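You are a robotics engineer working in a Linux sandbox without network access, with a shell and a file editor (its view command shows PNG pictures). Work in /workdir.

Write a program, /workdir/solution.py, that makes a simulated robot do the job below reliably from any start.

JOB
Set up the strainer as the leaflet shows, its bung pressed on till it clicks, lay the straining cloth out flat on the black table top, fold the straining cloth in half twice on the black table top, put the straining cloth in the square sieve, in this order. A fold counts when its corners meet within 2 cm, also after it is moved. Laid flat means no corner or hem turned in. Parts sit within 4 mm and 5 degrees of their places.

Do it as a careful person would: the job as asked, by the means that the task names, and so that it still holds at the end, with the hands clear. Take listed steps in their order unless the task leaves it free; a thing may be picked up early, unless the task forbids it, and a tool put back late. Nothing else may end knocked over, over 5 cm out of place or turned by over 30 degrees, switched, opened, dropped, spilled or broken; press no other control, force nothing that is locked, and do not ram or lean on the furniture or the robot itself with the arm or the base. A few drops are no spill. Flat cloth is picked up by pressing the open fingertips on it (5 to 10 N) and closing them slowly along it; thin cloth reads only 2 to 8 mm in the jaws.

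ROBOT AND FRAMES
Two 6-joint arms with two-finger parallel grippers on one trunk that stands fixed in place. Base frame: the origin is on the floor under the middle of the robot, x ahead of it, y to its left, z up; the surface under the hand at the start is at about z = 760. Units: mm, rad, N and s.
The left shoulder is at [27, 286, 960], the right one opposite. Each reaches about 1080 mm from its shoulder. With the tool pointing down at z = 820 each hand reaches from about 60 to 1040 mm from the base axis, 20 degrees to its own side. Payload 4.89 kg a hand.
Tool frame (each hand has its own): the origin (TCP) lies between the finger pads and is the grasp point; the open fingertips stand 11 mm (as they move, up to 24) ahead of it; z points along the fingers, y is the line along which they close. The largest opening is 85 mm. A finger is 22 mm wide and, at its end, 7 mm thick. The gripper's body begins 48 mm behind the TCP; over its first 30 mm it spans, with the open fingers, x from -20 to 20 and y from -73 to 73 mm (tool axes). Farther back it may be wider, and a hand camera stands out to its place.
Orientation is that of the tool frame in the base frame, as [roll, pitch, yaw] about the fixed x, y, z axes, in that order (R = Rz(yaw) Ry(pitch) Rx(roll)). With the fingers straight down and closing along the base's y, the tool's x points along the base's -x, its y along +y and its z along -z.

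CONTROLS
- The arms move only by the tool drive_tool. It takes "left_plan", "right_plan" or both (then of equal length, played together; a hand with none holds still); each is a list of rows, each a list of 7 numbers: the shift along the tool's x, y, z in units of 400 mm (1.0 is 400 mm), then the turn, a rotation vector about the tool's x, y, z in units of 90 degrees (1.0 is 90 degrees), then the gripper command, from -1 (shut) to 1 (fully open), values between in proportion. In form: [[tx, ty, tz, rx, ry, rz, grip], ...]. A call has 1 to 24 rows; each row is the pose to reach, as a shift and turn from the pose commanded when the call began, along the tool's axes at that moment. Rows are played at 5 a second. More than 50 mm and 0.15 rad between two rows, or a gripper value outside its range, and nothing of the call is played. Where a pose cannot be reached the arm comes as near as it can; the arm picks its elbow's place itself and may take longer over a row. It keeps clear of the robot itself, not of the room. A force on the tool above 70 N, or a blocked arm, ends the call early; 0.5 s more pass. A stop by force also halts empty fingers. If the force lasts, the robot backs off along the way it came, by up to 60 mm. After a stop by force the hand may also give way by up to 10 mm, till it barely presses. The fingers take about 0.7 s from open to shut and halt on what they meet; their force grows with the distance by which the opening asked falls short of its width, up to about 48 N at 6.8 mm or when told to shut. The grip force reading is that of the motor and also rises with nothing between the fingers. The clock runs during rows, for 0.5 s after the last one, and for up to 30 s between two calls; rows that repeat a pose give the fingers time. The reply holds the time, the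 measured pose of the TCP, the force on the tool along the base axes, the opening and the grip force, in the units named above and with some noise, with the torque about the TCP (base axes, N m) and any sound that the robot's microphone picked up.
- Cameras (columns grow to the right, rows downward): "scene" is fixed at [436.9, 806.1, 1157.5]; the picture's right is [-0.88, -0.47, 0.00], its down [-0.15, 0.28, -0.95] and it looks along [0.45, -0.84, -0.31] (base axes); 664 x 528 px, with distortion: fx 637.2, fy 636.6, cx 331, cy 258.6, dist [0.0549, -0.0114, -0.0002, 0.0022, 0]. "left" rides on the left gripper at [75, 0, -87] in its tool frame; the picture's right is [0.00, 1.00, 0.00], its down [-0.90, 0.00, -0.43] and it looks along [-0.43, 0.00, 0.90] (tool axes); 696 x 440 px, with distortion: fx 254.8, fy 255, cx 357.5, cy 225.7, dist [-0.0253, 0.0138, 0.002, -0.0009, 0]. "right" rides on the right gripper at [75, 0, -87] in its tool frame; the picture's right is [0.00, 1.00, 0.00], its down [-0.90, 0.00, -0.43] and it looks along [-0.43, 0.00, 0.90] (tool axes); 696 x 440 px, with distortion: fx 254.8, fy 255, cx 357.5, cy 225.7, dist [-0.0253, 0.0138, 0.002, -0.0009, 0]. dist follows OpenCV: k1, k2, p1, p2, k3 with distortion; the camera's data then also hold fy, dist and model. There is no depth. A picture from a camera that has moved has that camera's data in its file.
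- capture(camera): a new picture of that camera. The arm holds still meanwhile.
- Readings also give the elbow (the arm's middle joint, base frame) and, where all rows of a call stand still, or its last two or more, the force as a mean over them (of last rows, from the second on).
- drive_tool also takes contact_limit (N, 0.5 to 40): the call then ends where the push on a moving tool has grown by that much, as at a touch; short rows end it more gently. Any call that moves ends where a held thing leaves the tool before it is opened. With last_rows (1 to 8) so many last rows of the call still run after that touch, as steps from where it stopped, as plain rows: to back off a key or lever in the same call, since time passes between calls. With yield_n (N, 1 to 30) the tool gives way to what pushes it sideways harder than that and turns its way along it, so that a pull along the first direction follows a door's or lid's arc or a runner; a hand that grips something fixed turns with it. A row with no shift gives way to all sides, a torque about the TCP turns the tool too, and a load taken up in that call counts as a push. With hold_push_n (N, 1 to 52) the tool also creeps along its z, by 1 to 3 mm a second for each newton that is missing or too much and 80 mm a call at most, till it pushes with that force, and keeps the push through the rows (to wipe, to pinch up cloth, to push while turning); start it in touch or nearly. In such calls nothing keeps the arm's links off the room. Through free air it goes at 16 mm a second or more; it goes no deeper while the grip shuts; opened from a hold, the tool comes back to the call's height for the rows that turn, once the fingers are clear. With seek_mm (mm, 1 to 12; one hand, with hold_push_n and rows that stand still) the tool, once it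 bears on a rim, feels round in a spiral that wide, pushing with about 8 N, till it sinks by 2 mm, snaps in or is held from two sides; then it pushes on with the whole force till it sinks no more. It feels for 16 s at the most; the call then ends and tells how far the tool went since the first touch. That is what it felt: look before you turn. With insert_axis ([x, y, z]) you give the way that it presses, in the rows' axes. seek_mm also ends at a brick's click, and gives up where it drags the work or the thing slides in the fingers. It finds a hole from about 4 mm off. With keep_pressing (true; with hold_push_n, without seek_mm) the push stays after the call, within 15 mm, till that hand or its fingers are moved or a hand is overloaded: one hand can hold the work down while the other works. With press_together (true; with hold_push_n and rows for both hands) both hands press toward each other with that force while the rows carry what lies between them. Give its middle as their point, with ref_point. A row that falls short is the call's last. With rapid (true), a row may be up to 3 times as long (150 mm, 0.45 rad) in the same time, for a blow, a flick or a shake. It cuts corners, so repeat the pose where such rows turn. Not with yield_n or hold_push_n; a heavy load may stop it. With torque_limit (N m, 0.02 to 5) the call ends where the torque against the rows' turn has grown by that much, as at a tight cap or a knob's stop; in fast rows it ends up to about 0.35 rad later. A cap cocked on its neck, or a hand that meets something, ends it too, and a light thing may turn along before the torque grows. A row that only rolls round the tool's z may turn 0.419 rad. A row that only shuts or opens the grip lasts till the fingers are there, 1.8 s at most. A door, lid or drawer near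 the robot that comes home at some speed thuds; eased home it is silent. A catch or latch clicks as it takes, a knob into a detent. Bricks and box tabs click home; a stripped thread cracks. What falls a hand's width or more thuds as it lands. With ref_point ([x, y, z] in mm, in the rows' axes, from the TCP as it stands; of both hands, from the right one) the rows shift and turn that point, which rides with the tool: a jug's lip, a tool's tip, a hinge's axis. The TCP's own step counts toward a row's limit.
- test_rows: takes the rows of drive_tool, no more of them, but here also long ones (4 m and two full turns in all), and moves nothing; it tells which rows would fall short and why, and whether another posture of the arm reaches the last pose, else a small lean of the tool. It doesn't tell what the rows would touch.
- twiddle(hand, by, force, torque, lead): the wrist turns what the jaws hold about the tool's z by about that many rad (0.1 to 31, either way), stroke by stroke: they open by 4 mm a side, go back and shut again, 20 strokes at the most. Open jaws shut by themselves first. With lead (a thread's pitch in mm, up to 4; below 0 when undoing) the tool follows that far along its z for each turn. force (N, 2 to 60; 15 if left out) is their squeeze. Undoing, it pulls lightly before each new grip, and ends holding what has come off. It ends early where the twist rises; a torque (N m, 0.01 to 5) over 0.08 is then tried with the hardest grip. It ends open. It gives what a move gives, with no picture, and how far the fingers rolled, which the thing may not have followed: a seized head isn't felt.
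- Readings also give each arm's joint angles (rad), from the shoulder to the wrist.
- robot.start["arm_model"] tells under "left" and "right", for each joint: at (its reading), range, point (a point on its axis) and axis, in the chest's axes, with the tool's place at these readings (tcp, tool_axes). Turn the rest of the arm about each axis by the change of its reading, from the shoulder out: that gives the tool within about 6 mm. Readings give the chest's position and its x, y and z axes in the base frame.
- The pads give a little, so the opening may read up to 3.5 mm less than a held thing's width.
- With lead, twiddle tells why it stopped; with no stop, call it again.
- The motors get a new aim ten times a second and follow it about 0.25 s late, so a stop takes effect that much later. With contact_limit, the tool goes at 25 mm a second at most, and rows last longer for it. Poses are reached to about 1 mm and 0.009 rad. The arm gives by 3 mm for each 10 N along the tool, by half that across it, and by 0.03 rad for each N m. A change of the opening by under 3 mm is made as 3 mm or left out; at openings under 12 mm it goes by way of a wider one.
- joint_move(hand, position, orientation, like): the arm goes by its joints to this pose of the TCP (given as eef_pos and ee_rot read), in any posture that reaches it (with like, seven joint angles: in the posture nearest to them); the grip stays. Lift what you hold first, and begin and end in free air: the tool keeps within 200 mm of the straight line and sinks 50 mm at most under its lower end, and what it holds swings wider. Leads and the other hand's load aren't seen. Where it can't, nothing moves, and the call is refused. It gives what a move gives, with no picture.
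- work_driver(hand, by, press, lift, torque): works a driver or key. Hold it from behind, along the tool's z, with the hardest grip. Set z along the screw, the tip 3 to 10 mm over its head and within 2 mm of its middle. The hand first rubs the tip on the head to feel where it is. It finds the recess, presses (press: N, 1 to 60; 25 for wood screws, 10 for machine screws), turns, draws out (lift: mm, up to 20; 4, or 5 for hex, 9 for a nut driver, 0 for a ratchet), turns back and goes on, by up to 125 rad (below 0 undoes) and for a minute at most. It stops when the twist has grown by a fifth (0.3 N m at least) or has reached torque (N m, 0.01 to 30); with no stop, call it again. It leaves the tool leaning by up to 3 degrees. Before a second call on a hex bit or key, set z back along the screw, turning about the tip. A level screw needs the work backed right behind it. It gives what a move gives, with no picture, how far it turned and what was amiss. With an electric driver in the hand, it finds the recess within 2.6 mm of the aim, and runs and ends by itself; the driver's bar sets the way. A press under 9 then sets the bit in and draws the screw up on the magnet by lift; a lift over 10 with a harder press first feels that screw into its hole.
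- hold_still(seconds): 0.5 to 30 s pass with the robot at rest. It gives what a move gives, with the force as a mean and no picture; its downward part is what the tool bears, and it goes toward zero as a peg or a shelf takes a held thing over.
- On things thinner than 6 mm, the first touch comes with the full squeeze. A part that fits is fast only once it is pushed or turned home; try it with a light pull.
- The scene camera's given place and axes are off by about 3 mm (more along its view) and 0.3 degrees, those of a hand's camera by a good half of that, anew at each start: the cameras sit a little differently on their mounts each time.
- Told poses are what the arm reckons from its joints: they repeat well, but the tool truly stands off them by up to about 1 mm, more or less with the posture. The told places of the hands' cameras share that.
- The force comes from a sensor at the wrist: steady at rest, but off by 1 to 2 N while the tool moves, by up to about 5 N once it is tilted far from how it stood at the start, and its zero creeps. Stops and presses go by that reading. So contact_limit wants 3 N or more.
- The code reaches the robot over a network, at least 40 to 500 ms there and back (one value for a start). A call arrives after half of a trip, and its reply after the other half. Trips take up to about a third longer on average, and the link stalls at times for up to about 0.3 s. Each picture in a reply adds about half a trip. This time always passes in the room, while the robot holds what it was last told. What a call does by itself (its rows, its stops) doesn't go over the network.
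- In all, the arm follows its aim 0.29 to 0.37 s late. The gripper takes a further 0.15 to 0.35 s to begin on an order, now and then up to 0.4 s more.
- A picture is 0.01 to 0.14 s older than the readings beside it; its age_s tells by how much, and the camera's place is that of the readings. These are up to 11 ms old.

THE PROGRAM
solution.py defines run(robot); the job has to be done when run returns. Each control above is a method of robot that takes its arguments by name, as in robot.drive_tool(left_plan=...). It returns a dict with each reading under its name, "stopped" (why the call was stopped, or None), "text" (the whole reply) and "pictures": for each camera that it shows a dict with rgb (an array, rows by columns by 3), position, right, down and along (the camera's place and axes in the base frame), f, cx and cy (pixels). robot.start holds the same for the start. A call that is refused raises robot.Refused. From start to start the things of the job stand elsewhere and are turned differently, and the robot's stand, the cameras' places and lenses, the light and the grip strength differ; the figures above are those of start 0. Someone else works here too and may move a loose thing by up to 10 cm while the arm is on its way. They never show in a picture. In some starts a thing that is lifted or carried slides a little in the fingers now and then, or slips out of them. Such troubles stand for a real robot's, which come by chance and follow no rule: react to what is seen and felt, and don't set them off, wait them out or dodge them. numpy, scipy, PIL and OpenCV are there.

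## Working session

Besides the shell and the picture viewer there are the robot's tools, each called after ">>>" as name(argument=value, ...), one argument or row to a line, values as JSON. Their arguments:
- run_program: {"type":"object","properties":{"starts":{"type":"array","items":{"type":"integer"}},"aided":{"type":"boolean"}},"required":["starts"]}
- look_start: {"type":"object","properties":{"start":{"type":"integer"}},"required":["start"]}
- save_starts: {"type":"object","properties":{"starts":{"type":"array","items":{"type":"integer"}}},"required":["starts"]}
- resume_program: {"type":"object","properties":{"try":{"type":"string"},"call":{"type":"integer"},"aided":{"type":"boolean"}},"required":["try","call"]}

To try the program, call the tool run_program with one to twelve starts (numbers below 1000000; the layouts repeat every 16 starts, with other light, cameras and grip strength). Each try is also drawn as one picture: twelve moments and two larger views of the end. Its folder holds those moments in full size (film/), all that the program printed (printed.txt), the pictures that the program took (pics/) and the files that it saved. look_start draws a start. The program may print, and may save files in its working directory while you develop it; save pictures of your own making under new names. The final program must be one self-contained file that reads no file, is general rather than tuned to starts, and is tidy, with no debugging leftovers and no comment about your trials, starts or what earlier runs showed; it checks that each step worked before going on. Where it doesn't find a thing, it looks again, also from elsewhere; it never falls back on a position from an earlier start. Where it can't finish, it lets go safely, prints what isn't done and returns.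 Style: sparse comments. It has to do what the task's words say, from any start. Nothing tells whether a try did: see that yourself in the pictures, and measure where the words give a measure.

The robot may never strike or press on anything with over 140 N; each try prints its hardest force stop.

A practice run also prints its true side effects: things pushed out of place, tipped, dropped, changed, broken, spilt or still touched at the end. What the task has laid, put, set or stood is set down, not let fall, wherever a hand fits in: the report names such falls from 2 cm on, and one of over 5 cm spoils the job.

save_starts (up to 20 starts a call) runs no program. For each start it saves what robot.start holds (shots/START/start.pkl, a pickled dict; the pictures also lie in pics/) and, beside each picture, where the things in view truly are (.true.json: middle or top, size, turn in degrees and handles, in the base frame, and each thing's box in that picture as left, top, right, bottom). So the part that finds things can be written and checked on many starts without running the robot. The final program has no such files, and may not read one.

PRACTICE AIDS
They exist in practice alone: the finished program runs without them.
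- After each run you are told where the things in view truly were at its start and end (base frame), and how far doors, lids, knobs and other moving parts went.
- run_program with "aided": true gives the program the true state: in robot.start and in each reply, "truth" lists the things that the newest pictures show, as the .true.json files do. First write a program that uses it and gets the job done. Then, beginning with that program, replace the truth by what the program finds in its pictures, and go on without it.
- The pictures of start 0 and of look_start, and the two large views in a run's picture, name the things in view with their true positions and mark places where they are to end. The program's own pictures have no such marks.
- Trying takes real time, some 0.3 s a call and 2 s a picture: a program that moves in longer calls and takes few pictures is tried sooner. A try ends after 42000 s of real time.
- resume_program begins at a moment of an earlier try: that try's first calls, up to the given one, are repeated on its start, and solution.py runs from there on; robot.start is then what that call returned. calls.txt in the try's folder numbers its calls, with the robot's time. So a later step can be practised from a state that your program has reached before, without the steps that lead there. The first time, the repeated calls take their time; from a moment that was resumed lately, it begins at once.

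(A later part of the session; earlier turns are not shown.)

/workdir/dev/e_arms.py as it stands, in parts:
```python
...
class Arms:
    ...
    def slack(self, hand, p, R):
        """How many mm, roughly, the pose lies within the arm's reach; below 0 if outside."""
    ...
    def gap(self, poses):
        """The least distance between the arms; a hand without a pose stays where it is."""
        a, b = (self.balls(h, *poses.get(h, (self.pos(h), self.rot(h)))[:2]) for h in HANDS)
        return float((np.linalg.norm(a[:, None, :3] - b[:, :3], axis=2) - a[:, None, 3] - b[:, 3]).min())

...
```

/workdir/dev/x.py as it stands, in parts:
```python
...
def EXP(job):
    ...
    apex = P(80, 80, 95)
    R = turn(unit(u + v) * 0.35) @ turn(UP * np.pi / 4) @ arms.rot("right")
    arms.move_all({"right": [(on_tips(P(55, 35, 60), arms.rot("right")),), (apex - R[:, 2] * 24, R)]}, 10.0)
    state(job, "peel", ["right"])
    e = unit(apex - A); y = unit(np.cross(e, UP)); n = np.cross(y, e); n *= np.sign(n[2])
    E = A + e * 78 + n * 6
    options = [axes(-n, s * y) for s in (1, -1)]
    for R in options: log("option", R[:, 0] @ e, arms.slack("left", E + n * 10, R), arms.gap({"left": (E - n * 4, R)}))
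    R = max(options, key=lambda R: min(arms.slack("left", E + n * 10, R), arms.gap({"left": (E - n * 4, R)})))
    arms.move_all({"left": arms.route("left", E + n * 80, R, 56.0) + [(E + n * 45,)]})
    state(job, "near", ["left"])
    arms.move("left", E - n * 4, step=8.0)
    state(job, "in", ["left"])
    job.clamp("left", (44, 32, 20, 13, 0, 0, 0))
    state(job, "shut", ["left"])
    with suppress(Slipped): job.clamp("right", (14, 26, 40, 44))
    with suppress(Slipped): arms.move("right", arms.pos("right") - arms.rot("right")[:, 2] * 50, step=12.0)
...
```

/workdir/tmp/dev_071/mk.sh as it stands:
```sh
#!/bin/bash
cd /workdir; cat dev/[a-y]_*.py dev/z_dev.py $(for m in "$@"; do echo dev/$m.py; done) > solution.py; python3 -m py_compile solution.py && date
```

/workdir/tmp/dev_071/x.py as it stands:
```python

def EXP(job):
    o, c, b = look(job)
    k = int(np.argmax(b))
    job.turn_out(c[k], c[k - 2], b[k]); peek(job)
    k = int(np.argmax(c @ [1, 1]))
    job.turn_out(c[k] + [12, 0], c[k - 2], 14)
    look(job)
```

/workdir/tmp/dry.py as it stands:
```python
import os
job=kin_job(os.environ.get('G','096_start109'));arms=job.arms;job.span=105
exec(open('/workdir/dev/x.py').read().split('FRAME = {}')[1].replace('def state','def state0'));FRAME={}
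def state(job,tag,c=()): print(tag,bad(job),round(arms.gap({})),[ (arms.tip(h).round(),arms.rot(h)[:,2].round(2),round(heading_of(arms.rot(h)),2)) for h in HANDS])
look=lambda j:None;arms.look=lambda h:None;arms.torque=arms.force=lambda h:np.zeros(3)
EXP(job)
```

```bash
cd /workdir; cat dev/e_arms.py
```

```text
# ---------------------------------------------------------------- the arms

def gripper_points(opening):
    """Points on the skin of the gripper and its camera, in the tool's frame."""
    w, tip = opening / 2, tip_length(opening)
    layers = [(tip, 11, w, w + 7), (tip - 22, 12, w, w + 14), (tip - 44, 16, w, w + 26), (tip - 62, 20, 0, max(w + 31, 52))]
    points = [[x, s * y, z] for z, half, inner, outer in layers for s in (-1, 1)
              for x in (-half, 0, half) for y in np.linspace(inner, outer, 3)]
    ring = np.array([toward(a) for a in np.arange(12) * np.pi / 6])
    camera = box_corners((50, 75, 98), (-24, 0, 24), (-72, -115))
    return np.vstack([points, ring * 44 - UP * 75, ring * 46 - UP * 140, ring * 62 - UP * 200, camera])


class Arms:
    def __init__(self, robot, table):
        self.robot, self.table = robot, table
        self.now = robot.start
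        self.asked = {h: 85.0 if self.width(h) > 83 else self.width(h) for h in HANDS}
        self.mount = {h: np.zeros(6) for h in HANDS}
        self.load = {h: np.zeros((0, 3)) for h in HANDS}
        self.sounds = ""
        chest = np.array(robot.start["chest position"], float)
        self.base = {h: chest + robot.start["arm_model"][h]["point"][0] for h in HANDS}

    def pos(self, hand):
        return np.array(self.now[hand + "_eef_pos"], float)

    def rot(self, hand):
        return Rotation.from_euler("xyz", self.now[hand + "_ee_rot"]).as_matrix()

    def width(self, hand):
        return self.now[hand + "_gripper_width"]

    def holds(self, hand):
        squeezes = self.asked[hand] == 0 or self.now[hand + "_grasp_force"] > 8
        return squeezes and self.width(hand) > self.asked[hand] + 0.4

    def tip(self, hand):
        return self.pos(hand) + self.rot(hand)[:, 2] * tip_length(self.width(hand))

    def force(self, hand):
        return np.array(self.now[hand + "_ft_force"], float)

    def torque(self, hand):
        return np.array(self.now[hand + "_wrist_torque"], float)

    def look(self, camera):
        pic = self.robot.capture(camera=camera)["pictures"][camera]
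        return View(pic, self.width(camera), self.mount[camera]) if camera in HANDS else View(pic)

    def rest(self, seconds=0.5):
        self.now = self.robot.hold_still(seconds=seconds)

    def azimuth(self, hand, p, R):
        """The direction of the arm's plane."""
        wrist = p - 242 * R[:, 2] - self.base[hand]
        aside = np.arcsin(min(133 / max(norm(wrist[:2]), 1), 1))
        return bearing(wrist) + (aside if hand == "left" else -aside)

    def slack(self, hand, p, R):
        """How many mm, roughly, the pose lies within the arm's reach; below 0 if outside."""
        wrist = p - 242 * R[:, 2] - self.base[hand]
        azimuth = self.azimuth(hand, p, R)
        out, across = toward(azimuth), toward(azimuth + np.pi / 2)
        elbow_side = wrist - 100 * unit(np.cross(R[:, 2], across))
        span = np.hypot(elbow_side @ out, elbow_side[2])
        twist = abs(wrap(heading_of(R) - azimuth))
        return min(803 - span, span - 200, norm(wrist[:2]) - BODY_CLEAR, 400 * (2.9 - twist))

    def balls(self, hand, p, R):
        """The hand, wrist and forearm as balls: x, y, z and radius."""
        azimuth = self.azimuth(hand, p, R)
        out, across = toward(azimuth), toward(azimuth + np.pi / 2)
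        wrist = p - 242 * R[:, 2]
        link = wrist - 104 * unit(np.cross(R[:, 2], across))
        cuff = link + across * (135 if hand == "left" else -135)
        reach = cuff - self.base[hand]
        rise = np.arctan2(reach[2], reach @ out) + np.arccos(min((norm(reach) ** 2 + 26961) / (850 * norm(reach)), 1))
        elbow = self.base[hand] + 425 * (out * np.cos(rise) + UP * np.sin(rise))
        camera = p + R @ CAMERA_AT
        parts = [(p + R @ [0, 22, 0], p + R @ [0, -22, 0], 14), (p + R @ [0, 48, -55], p + R @ [0, -48, -55], 26),
                 (camera, camera, 24), (p - 95 * R[:, 2], wrist - 20 * R[:, 2], 43),
                 (wrist, link, 45), (link, cuff, 45), (cuff, elbow, 46)]
        return np.vstack([np.linspace(np.r_[a, r], np.r_[b, r], int(norm(b - a) / 25) + 2) for a, b, r in parts])

    def gap(self, poses):
        """The least distance between the arms; a hand without a pose stays where it is."""
        a, b = (self.balls(h, *poses.get(h, (self.pos(h), self.rot(h)))[:2]) for h in HANDS)
        return float((np.linalg.norm(a[:, None, :3] - b[:, :3], axis=2) - a[:, None, 3] - b[:, 3]).min())

    def least_gap(self, paths):
        return min(self.gap(dict(zip(paths, poses))) for poses in zip(*paths.values()))

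    def clearance(self, p, R, points, heights):
        world = p + points @ R.T
        return float((world[:, 2] - self.table.grid.value(heights, world, TABLE)).min())

    def plans(self, paths):
        plans = {}
        for hand, path in paths.items():
            p0, R0, rotvec, rows = self.pos(hand), self.rot(hand), np.zeros(3), []
            for p, R, opening in path:
                short = Rotation.from_matrix(R0.T @ R).as_rotvec()
                rotvec = min((short, short - 2 * np.pi * unit(short)), key=lambda v, last=rotvec: norm(v - last))
                rows.append(np.r_[R0.T @ (p - p0) / 400, rotvec / (np.pi / 2), np.clip(opening / 42.5 - 1, -1, 1)].tolist())
            plans[hand + "_plan"] = rows
        return plans

    def reaches(self, ways):
        """Whether the hands can go through these waypoints together."""
        paths = self.rows(ways, 40.0, 0.16)
        if self.least_gap(paths) < min(ARM_GAP - 6, self.gap({}) - 1):
            return False
        count = max(len(path) for path in paths.values())
        picks = np.unique(np.linspace(0, count - 1, 24).round().astype(int))
        try:
            reply = self.robot.test_rows(**self.plans({h: [path[k] for k in picks] for h, path in paths.items()}))
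        except self.robot.Refused:
            return False
        return "fall short" not in reply["text"]

    def play(self, paths, **options):
        """Runs lists of (position, rotation, opening). True if a touch ended them."""
        count = max(len(path) for path in paths.values())
        for first in range(0, count, 24):
            part = {hand: [path[min(k, len(path) - 1)] for k in range(first, min(first + 24, count))]
                    for hand, path in paths.items()}
            plans = self.plans(part)
            self.asked.update({hand: rows[-1][2] for hand, rows in part.items()})
            try:
                self.now = self.robot.drive_tool(**plans, **options)
            except self.robot.Refused as refusal:
                self.rest()
                raise Mishap(f"a move was refused: {refusal}")
            self.sounds += " ".join(line for line in self.now["text"].splitlines() if line.startswith("heard"))
            why = self.now["stopped"]
            if why and ("as much as was asked" in why or "seek_mm" in options):
                return True
            if why:
                raise (Slipped if "left the tool" in why else Mishap)(why)
            for hand, path in paths.items():
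                goal = path[min(first + 24, len(path)) - 1][0]
                short = any(key.startswith(hand + " hand out of reach") for key in self.now)
                if short and norm(self.pos(hand) - goal) > (10 if first + 24 >= count else 25):
                    raise Mishap(f"the {hand} hand can't get there")
        return False

    def rows(self, ways, step, angle=0.13):
        """Even rows through each hand's waypoints (position, rotation, opening); None keeps a value."""
        paths = {hand: [] for hand in ways}
        last = {hand: (self.pos(hand), self.rot(hand), self.asked[hand]) for hand in ways}
        for stage in zip(*ways.values()):
            legs, count = {}, 1
            for hand, way in zip(ways, stage):
                p0, R0, _ = last[hand]
                way = (*way, None, None)[:3]
                p, R, opening = (old if new is None else new for old, new in zip(last[hand], way))
                p = np.asarray(p, float)
                a0, a1 = self.azimuth(hand, p0, R0), self.azimuth(hand, p, R)
                swing = wrap(heading_of(R) - a1) - wrap(heading_of(R0) - a0) + wrap(a1 - a0)
                tilt = Rotation.from_matrix(R0.T @ turn(-UP * swing) @ R).as_rotvec()
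                legs[hand], last[hand] = (p0, R0, p, swing, tilt, opening), (p, R, opening)
                count = max(count, norm(p - p0) / step, np.hypot(swing, norm(tilt)) / angle)
            count = int(np.ceil(count))
            for hand, (p0, R0, p, swing, tilt, opening) in legs.items():
                paths[hand] += [(p0 + (p - p0) * f, turn(UP * swing * f) @ R0 @ turn(tilt * f), opening)
                                for f in np.arange(1, count + 1) / count]
        return paths

    def move_all(self, ways, step=44.0, **options):
        return self.play(self.rows(ways, step), **options)

    def move(self, hand, p=None, R=None, opening=None, step=44.0, **options):
        return self.move_all({hand: [(p, R, opening)]}, step, **options)

    def settle(self, hand, p, R):
        for _ in range(3):
            if norm(self.pos(hand) - p) < 0.45 and Rotation.from_matrix(R.T @ self.rot(hand)).magnitude() < 0.0025:
                return
            self.move(hand, p, R)

    def jaws(self, hand, opening):
        self.play({hand: [(self.pos(hand), self.rot(hand), opening)] * 3})

    def route(self, hand, p, R, opening=None, margin=18.0):
        """Waypoints up, across at the least height that clears everything, and down."""
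        p0, R0 = self.pos(hand), self.rot(hand)
        opening = self.asked[hand] if opening is None else opening
        points = np.vstack([gripper_points(max(opening, self.width(hand))), self.load[hand]])
        heights = self.table.heights(margin=12)
        level = self.rows({hand: [(at(p, p0[2]), R)]}, 20.0)[hand]
        z = p0[2] + margin - min(self.clearance(q, Q, points, heights) for q, Q, _ in level + [(p0, R0, 0)])
        if z <= min(p0[2], p[2]):
            return [(p0, R0), (p, R, opening), (p,)]
        return [(at(p0, max(z, p0[2])), R0), (at(p, max(z, p[2])), R, opening), (p,)]

    def travel(self, hand, p, R, opening=None, step=44.0):
        self.give_way(OTHER[hand], p)
        self.move_all({hand: self.route(hand, p, R, opening)}, step)
        if norm(self.pos(hand) - p) > 4:
            self.move(hand, p, R, step=step)
        if norm(self.pos(hand) - p) > 8:
            raise Mishap(f"the {hand} hand doesn't get to its place")

    def home(self, hand):
        return at(self.base[hand] + [380, 40 if hand == "left" else -40, 0], TABLE + 270), down()

    def park(self, hand):
        if norm(self.pos(hand) - self.home(hand)[0]) > 20:
            self.move_all({hand: self.route(hand, *self.home(hand), margin=40)})

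    def part(self):
        """Steps the hands away from each other while the arms are close."""
        heights = self.table.heights(("cloth",), 12)
        steps = [40 * unit(step) for step in itertools.product((-1, 0, 1), (-1, 0, 1), (0, 1)) if any(step)]
        for _ in range(8):
            if self.gap({}) > 2 * ARM_GAP:
                return
            poses = [(hand, self.pos(hand) + step, self.rot(hand)) for hand in HANDS for step in steps]
            free = [(hand, p, R) for hand, p, R in poses
                    if self.slack(hand, p, R) > 0 and self.clearance(p, R, gripper_points(self.width(hand)), heights) > 0]
            with suppress(Mishap, ValueError):
                self.move(*max(free, key=lambda pose: self.gap({pose[0]: pose[1:]})), step=15.0)

    def give_way(self, hand, p):
        """Parks an idle hand that is near where the other one is going."""
        side = 1 if hand == "left" else -1
        inner = min(side * self.pos(hand)[1], side * self.base[hand][1])
        if not self.holds(hand) and inner - max(side * p[1], side * self.pos(OTHER[hand])[1]) < 330:
            self.park(hand)

    def eye_pose(self, hand, target, heading, height, ahead, lean=0.0):
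        """A pose with the camera so far over and behind the target, or as near to that as is safe."""
        heights, points = self.table.heights(margin=12), gripper_points(85)
        inward = unit(at(self.base[hand] - target, 0))
        for back in np.arange(0, 260, 15.0):
            R = down(heading, lean)
            p = target + UP * height - toward(heading) * ahead + inward * back - R @ CAMERA_AT
            if self.slack(hand, p, R) > 0 and self.clearance(p, R, points, heights) > 25:
                return p, R
        return None

    def inspect(self, hand, target, heading, height, ahead, opening=85.0):
        for change in (0, 0.5, -0.5, 1.0, -1.0, np.pi):
            pose = self.eye_pose(hand, np.asarray(target, float)[:3], heading + change, height, ahead)
            if pose is not None:
                self.travel(hand, *pose, opening)
                return self.look(hand)
        raise Mishap(f"the {hand} hand can't look there")
```

```bash
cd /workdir
python3 - <<'E'
s=open('dev/x.py').read()
s=s.replace('''    R = max(options, key=lambda R: min(arms.slack("left", E + n * 10, R), arms.gap({"left": (E - n * 4, R)})))''','''    R = max(options, key=lambda R: R[:, 0] @ e)''')
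open('dev/x.py','w').write(s)
E
dev/mk.sh stdata m18 x; dev/py < tmp/dry.py; cat dev/m18.py dev/hp; sed -n 1,103p dev/z_dev.py
```

```text
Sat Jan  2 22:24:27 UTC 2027
plan [0] [('right', array([434., 188.]), 0.0)]
pinched [('right', 4.0)]
pinch {} 176 [(array([ 440.,  460., 1019.]), array([ 0.,  0., -1.]), 0.0), (array([434., 169., 768.]), array([-0.,  0., -1.]), 0.0)]
peel {} 250 [(array([ 440.,  460., 1019.]), array([ 0.,  0., -1.]), 0.0), (array([501., 139., 855.]), array([ 0.24,  0.24, -0.94]), 0.79)]
option 1.0 289.6870965242689 30.797714978442983
option -1.0 219.02598452687147 61.67250992701997
near {} 59 [(array([552., 193., 834.]), array([-0.44, -0.46, -0.77]), 0.81), (array([501., 139., 855.]), array([ 0.24,  0.24, -0.94]), 0.79)]
in {} 31 [(array([531., 170., 796.]), array([-0.44, -0.46, -0.77]), 0.81), (array([501., 139., 855.]), array([ 0.24,  0.24, -0.94]), 0.79)]
shut {} 31 [(array([528., 168., 793.]), array([-0.44, -0.46, -0.77]), 0.81), (array([501., 139., 855.]), array([ 0.24,  0.24, -0.94]), 0.79)]
alone {} 569 [(array([528., 168., 793.]), array([-0.44, -0.46, -0.77]), 0.81), (array([ 440., -460., 1008.]), array([ 0.,  0., -1.]), 0.0)]
flat {} 604 [(array([499., 205., 795.]), array([ 0.  , -0.56, -0.83]), 0.0), (array([ 440., -460., 1008.]), array([ 0.,  0., -1.]), 0.0)]
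mid {} 352 [(array([499.,  69., 880.]), array([-0.  ,  0.25, -0.97]), 0.0), (array([ 440., -460., 1008.]), array([ 0.,  0., -1.]), 0.0)]
high {} 135 [(array([499., -60., 805.]), array([-0.  ,  0.56, -0.83]), 0.0), (array([ 440., -460., 1008.]), array([ 0.,  0., -1.]), 0.0)]
low {} 146 [(array([499., -60., 770.]), array([-0.  ,  0.56, -0.83]), 0.0), (array([ 440., -460., 1008.]), array([ 0.,  0., -1.]), 0.0)]
off {} 97 [(array([499., -96., 840.]), array([-0.  ,  0.56, -0.83]), 0.0), (array([ 440., -460., 1008.]), array([ 0.,  0., -1.]), 0.0)]
end {} 97 [(array([499., -96., 840.]), array([-0.  ,  0.56, -0.83]), 0.0), (array([ 440., -460., 1008.]), array([ 0.,  0., -1.]), 0.0)]

def close(job, q, hand="left"):
    job.arms.park(OTHER[hand]); _S["tag"] = "close"
    job.arms.inspect(hand, at(q, TABLE), 0.0, 170, 70)

def look(job):
    o = job.see_cloth(); c, b, s = o.quad()
    log("quad", c.round().tolist(), side_lengths(c).round(), b.round(), round(s, 1), round(o.area / CLOTH_SIDE ** 2, 3), o.cut.mean())
    return o, c, b

def main(robot):
    job = resumed(robot)
    job.table.things.pop("cloth", None); job.cloth = np.array([520.0, 60.0, TABLE])
    EXP(job)
#!/bin/bash
# hp [size] [cols]: log and hand-camera close-ups of the last run
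cd /workdir; d=$(ls runs | tail -1); echo $d; grep -v truth runs/$d/log.txt | cut -c1-220; dev/py <<F
r=Run('$d');ims=[];size=${1:-240};px=360
for n in range(1,len(r)+1):
    v=r[n]
    if v.meta['cam']=='scene':
        if '${3:-}' and v.meta.get('tag') in '${3:-}'.split(','):
            t=cloth_truth(v);c=v.project(np.array(t['centre']));sz=240
        else: continue
    else:
        h=v.meta['cam'];c=v.project(np.array(v.meta['now'][h+'_eef_pos'])+v.tool[:,2]*15);sz=size
    im=cv2.resize(cv2.getRectSubPix(bgr(v),(sz,sz),(float(c[0]),float(c[1]))),(px,px),interpolation=cv2.INTER_CUBIC)
    if v.meta['cam']!='scene':
        lo,hi=np.percentile(im,[25,99.5]);im=np.clip((im-lo*.6)/(hi-lo*.6)*255,0,255).astype(np.uint8)
    cv2.putText(im,f"p{n} {v.meta.get('tag')}",(3,14),0,.5,(0,255,255),1);ims.append(im)
mont(ims,'/workdir/tmp/a.png',${2:-4},1)
F


import pickle, builtins, traceback, time, os, re
np.set_printoptions(precision=2, suppress=True, linewidth=200, legacy="1.25")
_S = {"t": 0.0, "n": 0, "meta": [], "calls": 0}
_m = re.search(r"start(\d+)", os.getcwd())
START = int(_m.group(1)) if _m else -1

def print(*a, **k):
    with open("log.txt", "a") as f:
        builtins.print(f"[{_S['calls']} {_S['t']:.0f}s p{_S['n']}]", *a, file=f)
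    with open("clock.txt", "a") as f:
        builtins.print(_S['calls'], _S['t'], time.time(), str(a[0])[:20], file=f)

log = print

class Spy:
    def __init__(self, robot):
        self._r, self.start, self.Refused = robot, robot.start, robot.Refused
        self.truth = robot.start.get("truth")
        if "arm_model" not in self.start or "left_eef_pos" not in self.start:
            self.start = dict(self.hold_still(seconds=0.5))
            self.start["arm_model"] = {"left": {"point": [[60, 420, 0]]}, "right": {"point": [[60, -420, 0]]}}
    def __getattr__(self, name):
        f = getattr(self._r, name)
        def call(**k):
            r = f(**k)
            _S["calls"] += 1
            _S["t"] = r.get("time", _S["t"])
            if name == "capture":
                self.truth = r.get("truth"); self.pic = r["pictures"][k["camera"]]
            extra = [l for l in r["text"].split("\n") if not l.startswith(("left_", "right_", "chest", "time", "taken", "stops so far")) and "as much as was" not in l and "joints allow" not in l and "every row" not in l]
            if len(extra) == 1 and extra[0].startswith("stops so far") and "|" not in extra[0]: extra = []
            if extra: print("   >>", " | ".join(extra)[:130 if name == "test_rows" else 300])
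            return r
        return call

_look = Arms.look
def _look2(self, camera):
    v = _look(self, camera)
    _S["n"] += 1
    pic = {k: x for k, x in self.robot.pic.items() if k != "rgb"}
    _S["meta"].append(dict(pic=pic, cam=camera, opening=self.width(camera) if camera in HANDS else None, mount=self.mount.get(camera),
                           truth=self.robot.truth, call=_S["calls"], tag=_S.pop("tag", None), now={k: x for k, x in self.now.items() if k not in ("pictures", "text", "truth", "arm_model")}))
    pickle.dump(_S["meta"], open("meta.pkl", "wb"))
    v.truth = self.robot.truth
    for t in v.truth or []:
        if t["name"] == "straining cloth" and _S.get("cloth"):
            K = np.array(t["own_corners"])
            print("   truth", K.astype(int).tolist(), t["top_z"], t["lies_open"], np.linalg.norm(K - np.roll(K, -1, 0), axis=1).astype(int))
    return v
Arms.look = _look2

def peek(job, tag=None):
    _S["tag"] = tag
    v = job.arms.look("scene")
    t = [t for t in v.truth or [] if t["name"] == "straining cloth"]
    return np.array(t[0]["own_corners"]) if t else None

def tip_log(job, tag):
    arms = job.arms
    if not job.arms.robot.start.get("truth") and not job.arms.robot.truth: return
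    _S["cloth"] = False; K = peek(job); _S["cloth"] = True
    if K is None: return
    if tag.startswith("ease"):
        _S["ref"] = {h: (arms.tip(h), unit(at(arms.tip(h) - arms.tip(OTHER[h]), 0)), int(np.argmin(np.linalg.norm(K - arms.tip(h), axis=1)))) for h in HANDS}
    log("TIPS", tag, [(h[0], [round((K[k] - p) @ o), round((K[k] - p) @ job.crease), round(K[k][2] - TABLE)], round((arms.tip(h) - p) @ o), round(arms.tip(h)[2] - TABLE), round(job.spots[h].opening)) for h, (p, o, k) in _S["ref"].items()])

def corner_views(job):
    arms = job.arms
    K = peek(job)
    if K is None or max(norm(a - b) for a in K for b in K) > 70: return
    q = at(K.mean(0), TABLE); side = np.cross(UP, job.crease); side = side * np.sign(side @ (q - job.cloth))
    hand = "left" if side[1] > 0 else "right"
    d = -unit(side + job.crease * -0.5)
    R = down(bearing(d), 0.75)
    p = on_tips(q + UP * 45 - d * 15, R, 85)
    if arms.slack(hand, p, R) > 0 and arms.clearance(p, R, gripper_points(85), job.table.heights(("cloth", "board"), 15)) > 0:
        arms.travel(hand, p, R, 85.0); _S["tag"] = "oblique"; arms.look(hand)
        arms.move(hand, p + UP * 100, down(bearing(d)))

_recover = Bench.recover
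def _recover2(self):
    _S["mishaps"] = _S.get("mishaps", 0) + 1
    if _S["mishaps"] > _S.get("cap", 12): raise RuntimeError("dev cap")
    _recover(self)
Bench.recover = _recover2

_do_cloth = Job.do_cloth
def _do_cloth2(job):
    _S["cloth"] = True; _S["mishaps"] = 0; print("ASSEMBLED")
    pickle.dump(dict(table=job.table.__dict__ | {"grid": None}, pan=job.pan, sieve=job.sieve, mount=job.arms.mount), open("state.pkl", "wb"))
    _do_cloth(job); print("FINISHED", peek(job))
Job.do_cloth = _do_cloth2
main = run

def run(robot):
    try:
        main(Spy(robot))
    except BaseException:
        print(traceback.format_exc())
        builtins.print(traceback.format_exc().splitlines()[-1])
```

>>> resume_program(
  try="096_start109",
  call=304,
  aided=true,
)

```text
start 109: the program ran to its end; ended at 634 s after 42 calls; force stops 0; side effects: none; picture: runs/100_start109/film.png
truly, at the start (base frame, mm): straining pan middle [719.0, 371.0, 790.0], turned -17.0 degrees; support bar middle [494.0, -309.0, 781.0], turned -85.0 degrees; support bar middle [540.0, -305.0, 781.0], turned -85.0 degrees; support bar middle [585.0, -301.0, 781.0], turned -85.0 degrees; square sieve middle [774.0, -347.0, 786.0], turned -131.0 degrees; drain bung middle [423.0, 261.0, 772.0], turned -119.0 degrees; straining cloth middle [659.0, 8.0, 782.0], its own corners [[626.0, -18.0, 761.0], [708.0, -55.0, 761.0], [724.0, 2.0, 818.0], [543.0, 118.0, 761.0]], 26% lying open; black table top top [675.0, 100.0, 760.0], turned 0.0 degrees; square sieve top [774.0, -347.0, 772.0], turned -131.0 degrees; sieve board middle [661.0, -294.0, 768.0], turned -85.0 degrees; aluminium guide bar middle [700.0, 630.0, 769.0], turned -2.0 degrees
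truly, at the end (base frame, mm): straining pan middle [719.0, 371.0, 790.0], turned -17.0 degrees; support bar middle [698.0, 305.0, 803.0], turned 163.0 degrees; support bar middle [720.0, 371.0, 803.0], turned -17.0 degrees; support bar middle [739.0, 438.0, 803.0], turned -17.0 degrees; square sieve middle [718.0, 371.0, 827.0], turned 163.0 degrees; straining cloth middle [503.0, 15.0, 769.0], its own corners [[626.0, 97.0, 761.0], [571.0, -81.0, 761.0], [593.0, -28.0, 763.0], [515.0, -58.0, 775.0]], 33% lying open; black table top top [675.0, 100.0, 760.0], turned 0.0 degrees; square sieve top [718.0, 371.0, 813.0], turned -17.0 degrees
```

```bash
cd /workdir; dev/hp 260 5 pinch,peel,near,in,shut,alone,flat,mid,high,low,off,end
```

```text
100_start109
[2 558s p0] plan [0] [('right', array([434., 188.]), 0.0)]
[7 569s p0] pinched [('right', 1.8)]
[8 569s p1] RESULT pinch [(84.7, -0.3, 258.3), (1.8, -0.6, 7.7)] [[-6, 145, 2], [310, 155, 1], [309, 155, 9], [-3, 143, 7]] gap 316
[11 573s p3] RESULT peel [(84.7, -0.1, 258.2), (1.8, -0.7, 95.0)] [[-10, 142, 14], [305, 152, 1], [303, 152, 9], [31, 115, 12]] gap 315
[12 573s p4] option 1.0 289.78931474749766 31.335966267140662
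[12 573s p4] option -1.0 219.0925656418564 62.07903803915714
[14 576s p5] RESULT near [(56.7, -2.2, 74.2), (1.8, -0.4, 95.3)] [[-10, 142, 14], [304, 152, 1], [303, 152, 9], [31, 115, 12]] gap 314
[17 578s p7] RESULT in [(56.7, -2.0, 36.2), (1.8, -0.4, 95.3)] [[-9, 139, 17], [304, 152, 1], [303, 152, 9], [22, 108, 15]] gap 313
[20 605s p9] RESULT shut [(2.4, -1.6, 32.9), (1.8, -0.3, 95.3)] [[-14, 142, 17], [300, 153, 1], [285, 161, 6], [46, 104, 20]] gap 314
[25 613s p11] RESULT alone [(2.4, -1.8, 32.9), (44.8, -0.2, 245.3)] [[-16, 154, 7], [300, 153, 1], [286, 161, 6], [46, 104, 20]] gap 316
[27 616s p12] RESULT flat [(2.4, -2.5, 34.1), (44.8, -0.6, 245.3)] [[-16, 156, 8], [298, 153, 1], [244, 174, 3], [14, 87, 22]] gap 314
[30 620s p14] RESULT mid [(2.4, 0.9, 119.8), (44.8, 0.0, 245.3)] [[11, 173, 17], [298, 153, 1], [244, 174, 3], [141, 86, 112]] gap 288
[32 623s p15] RESULT high [(2.4, 2.3, 45.1), (44.8, -0.3, 245.4)] [[119, 204, 1], [298, 155, 1], [244, 175, 3], [269, 88, 41]] gap 193
[34 625s p16] RESULT low [(2.4, 3.5, 9.3), (44.8, 0.1, 245.4)] [[122, 205, 1], [300, 149, 1], [247, 171, 3], [268, 87, 6]] gap 187
[38 630s p18] RESULT off [(21.7, 1.9, 79.5), (44.8, 0.3, 245.3)] [[122, 205, 1], [300, 150, 1], [247, 172, 3], [277, 94, 15]] gap 191
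[41 633s p20] quad [[432.0, -71.0], [565.0, -79.0], [627.0, 103.0], [418.0, 65.0]] [133. 192. 213. 137.] [2. 2. 5. 2.] 53.7 0.316 0.0
[42 633s p21] RESULT end [(85.0, -0.5, 342.8), (84.7, -0.5, 342.6)] [[122, 205, 1], [300, 150, 1], [247, 172, 3], [277, 94, 15]] gap 191
```

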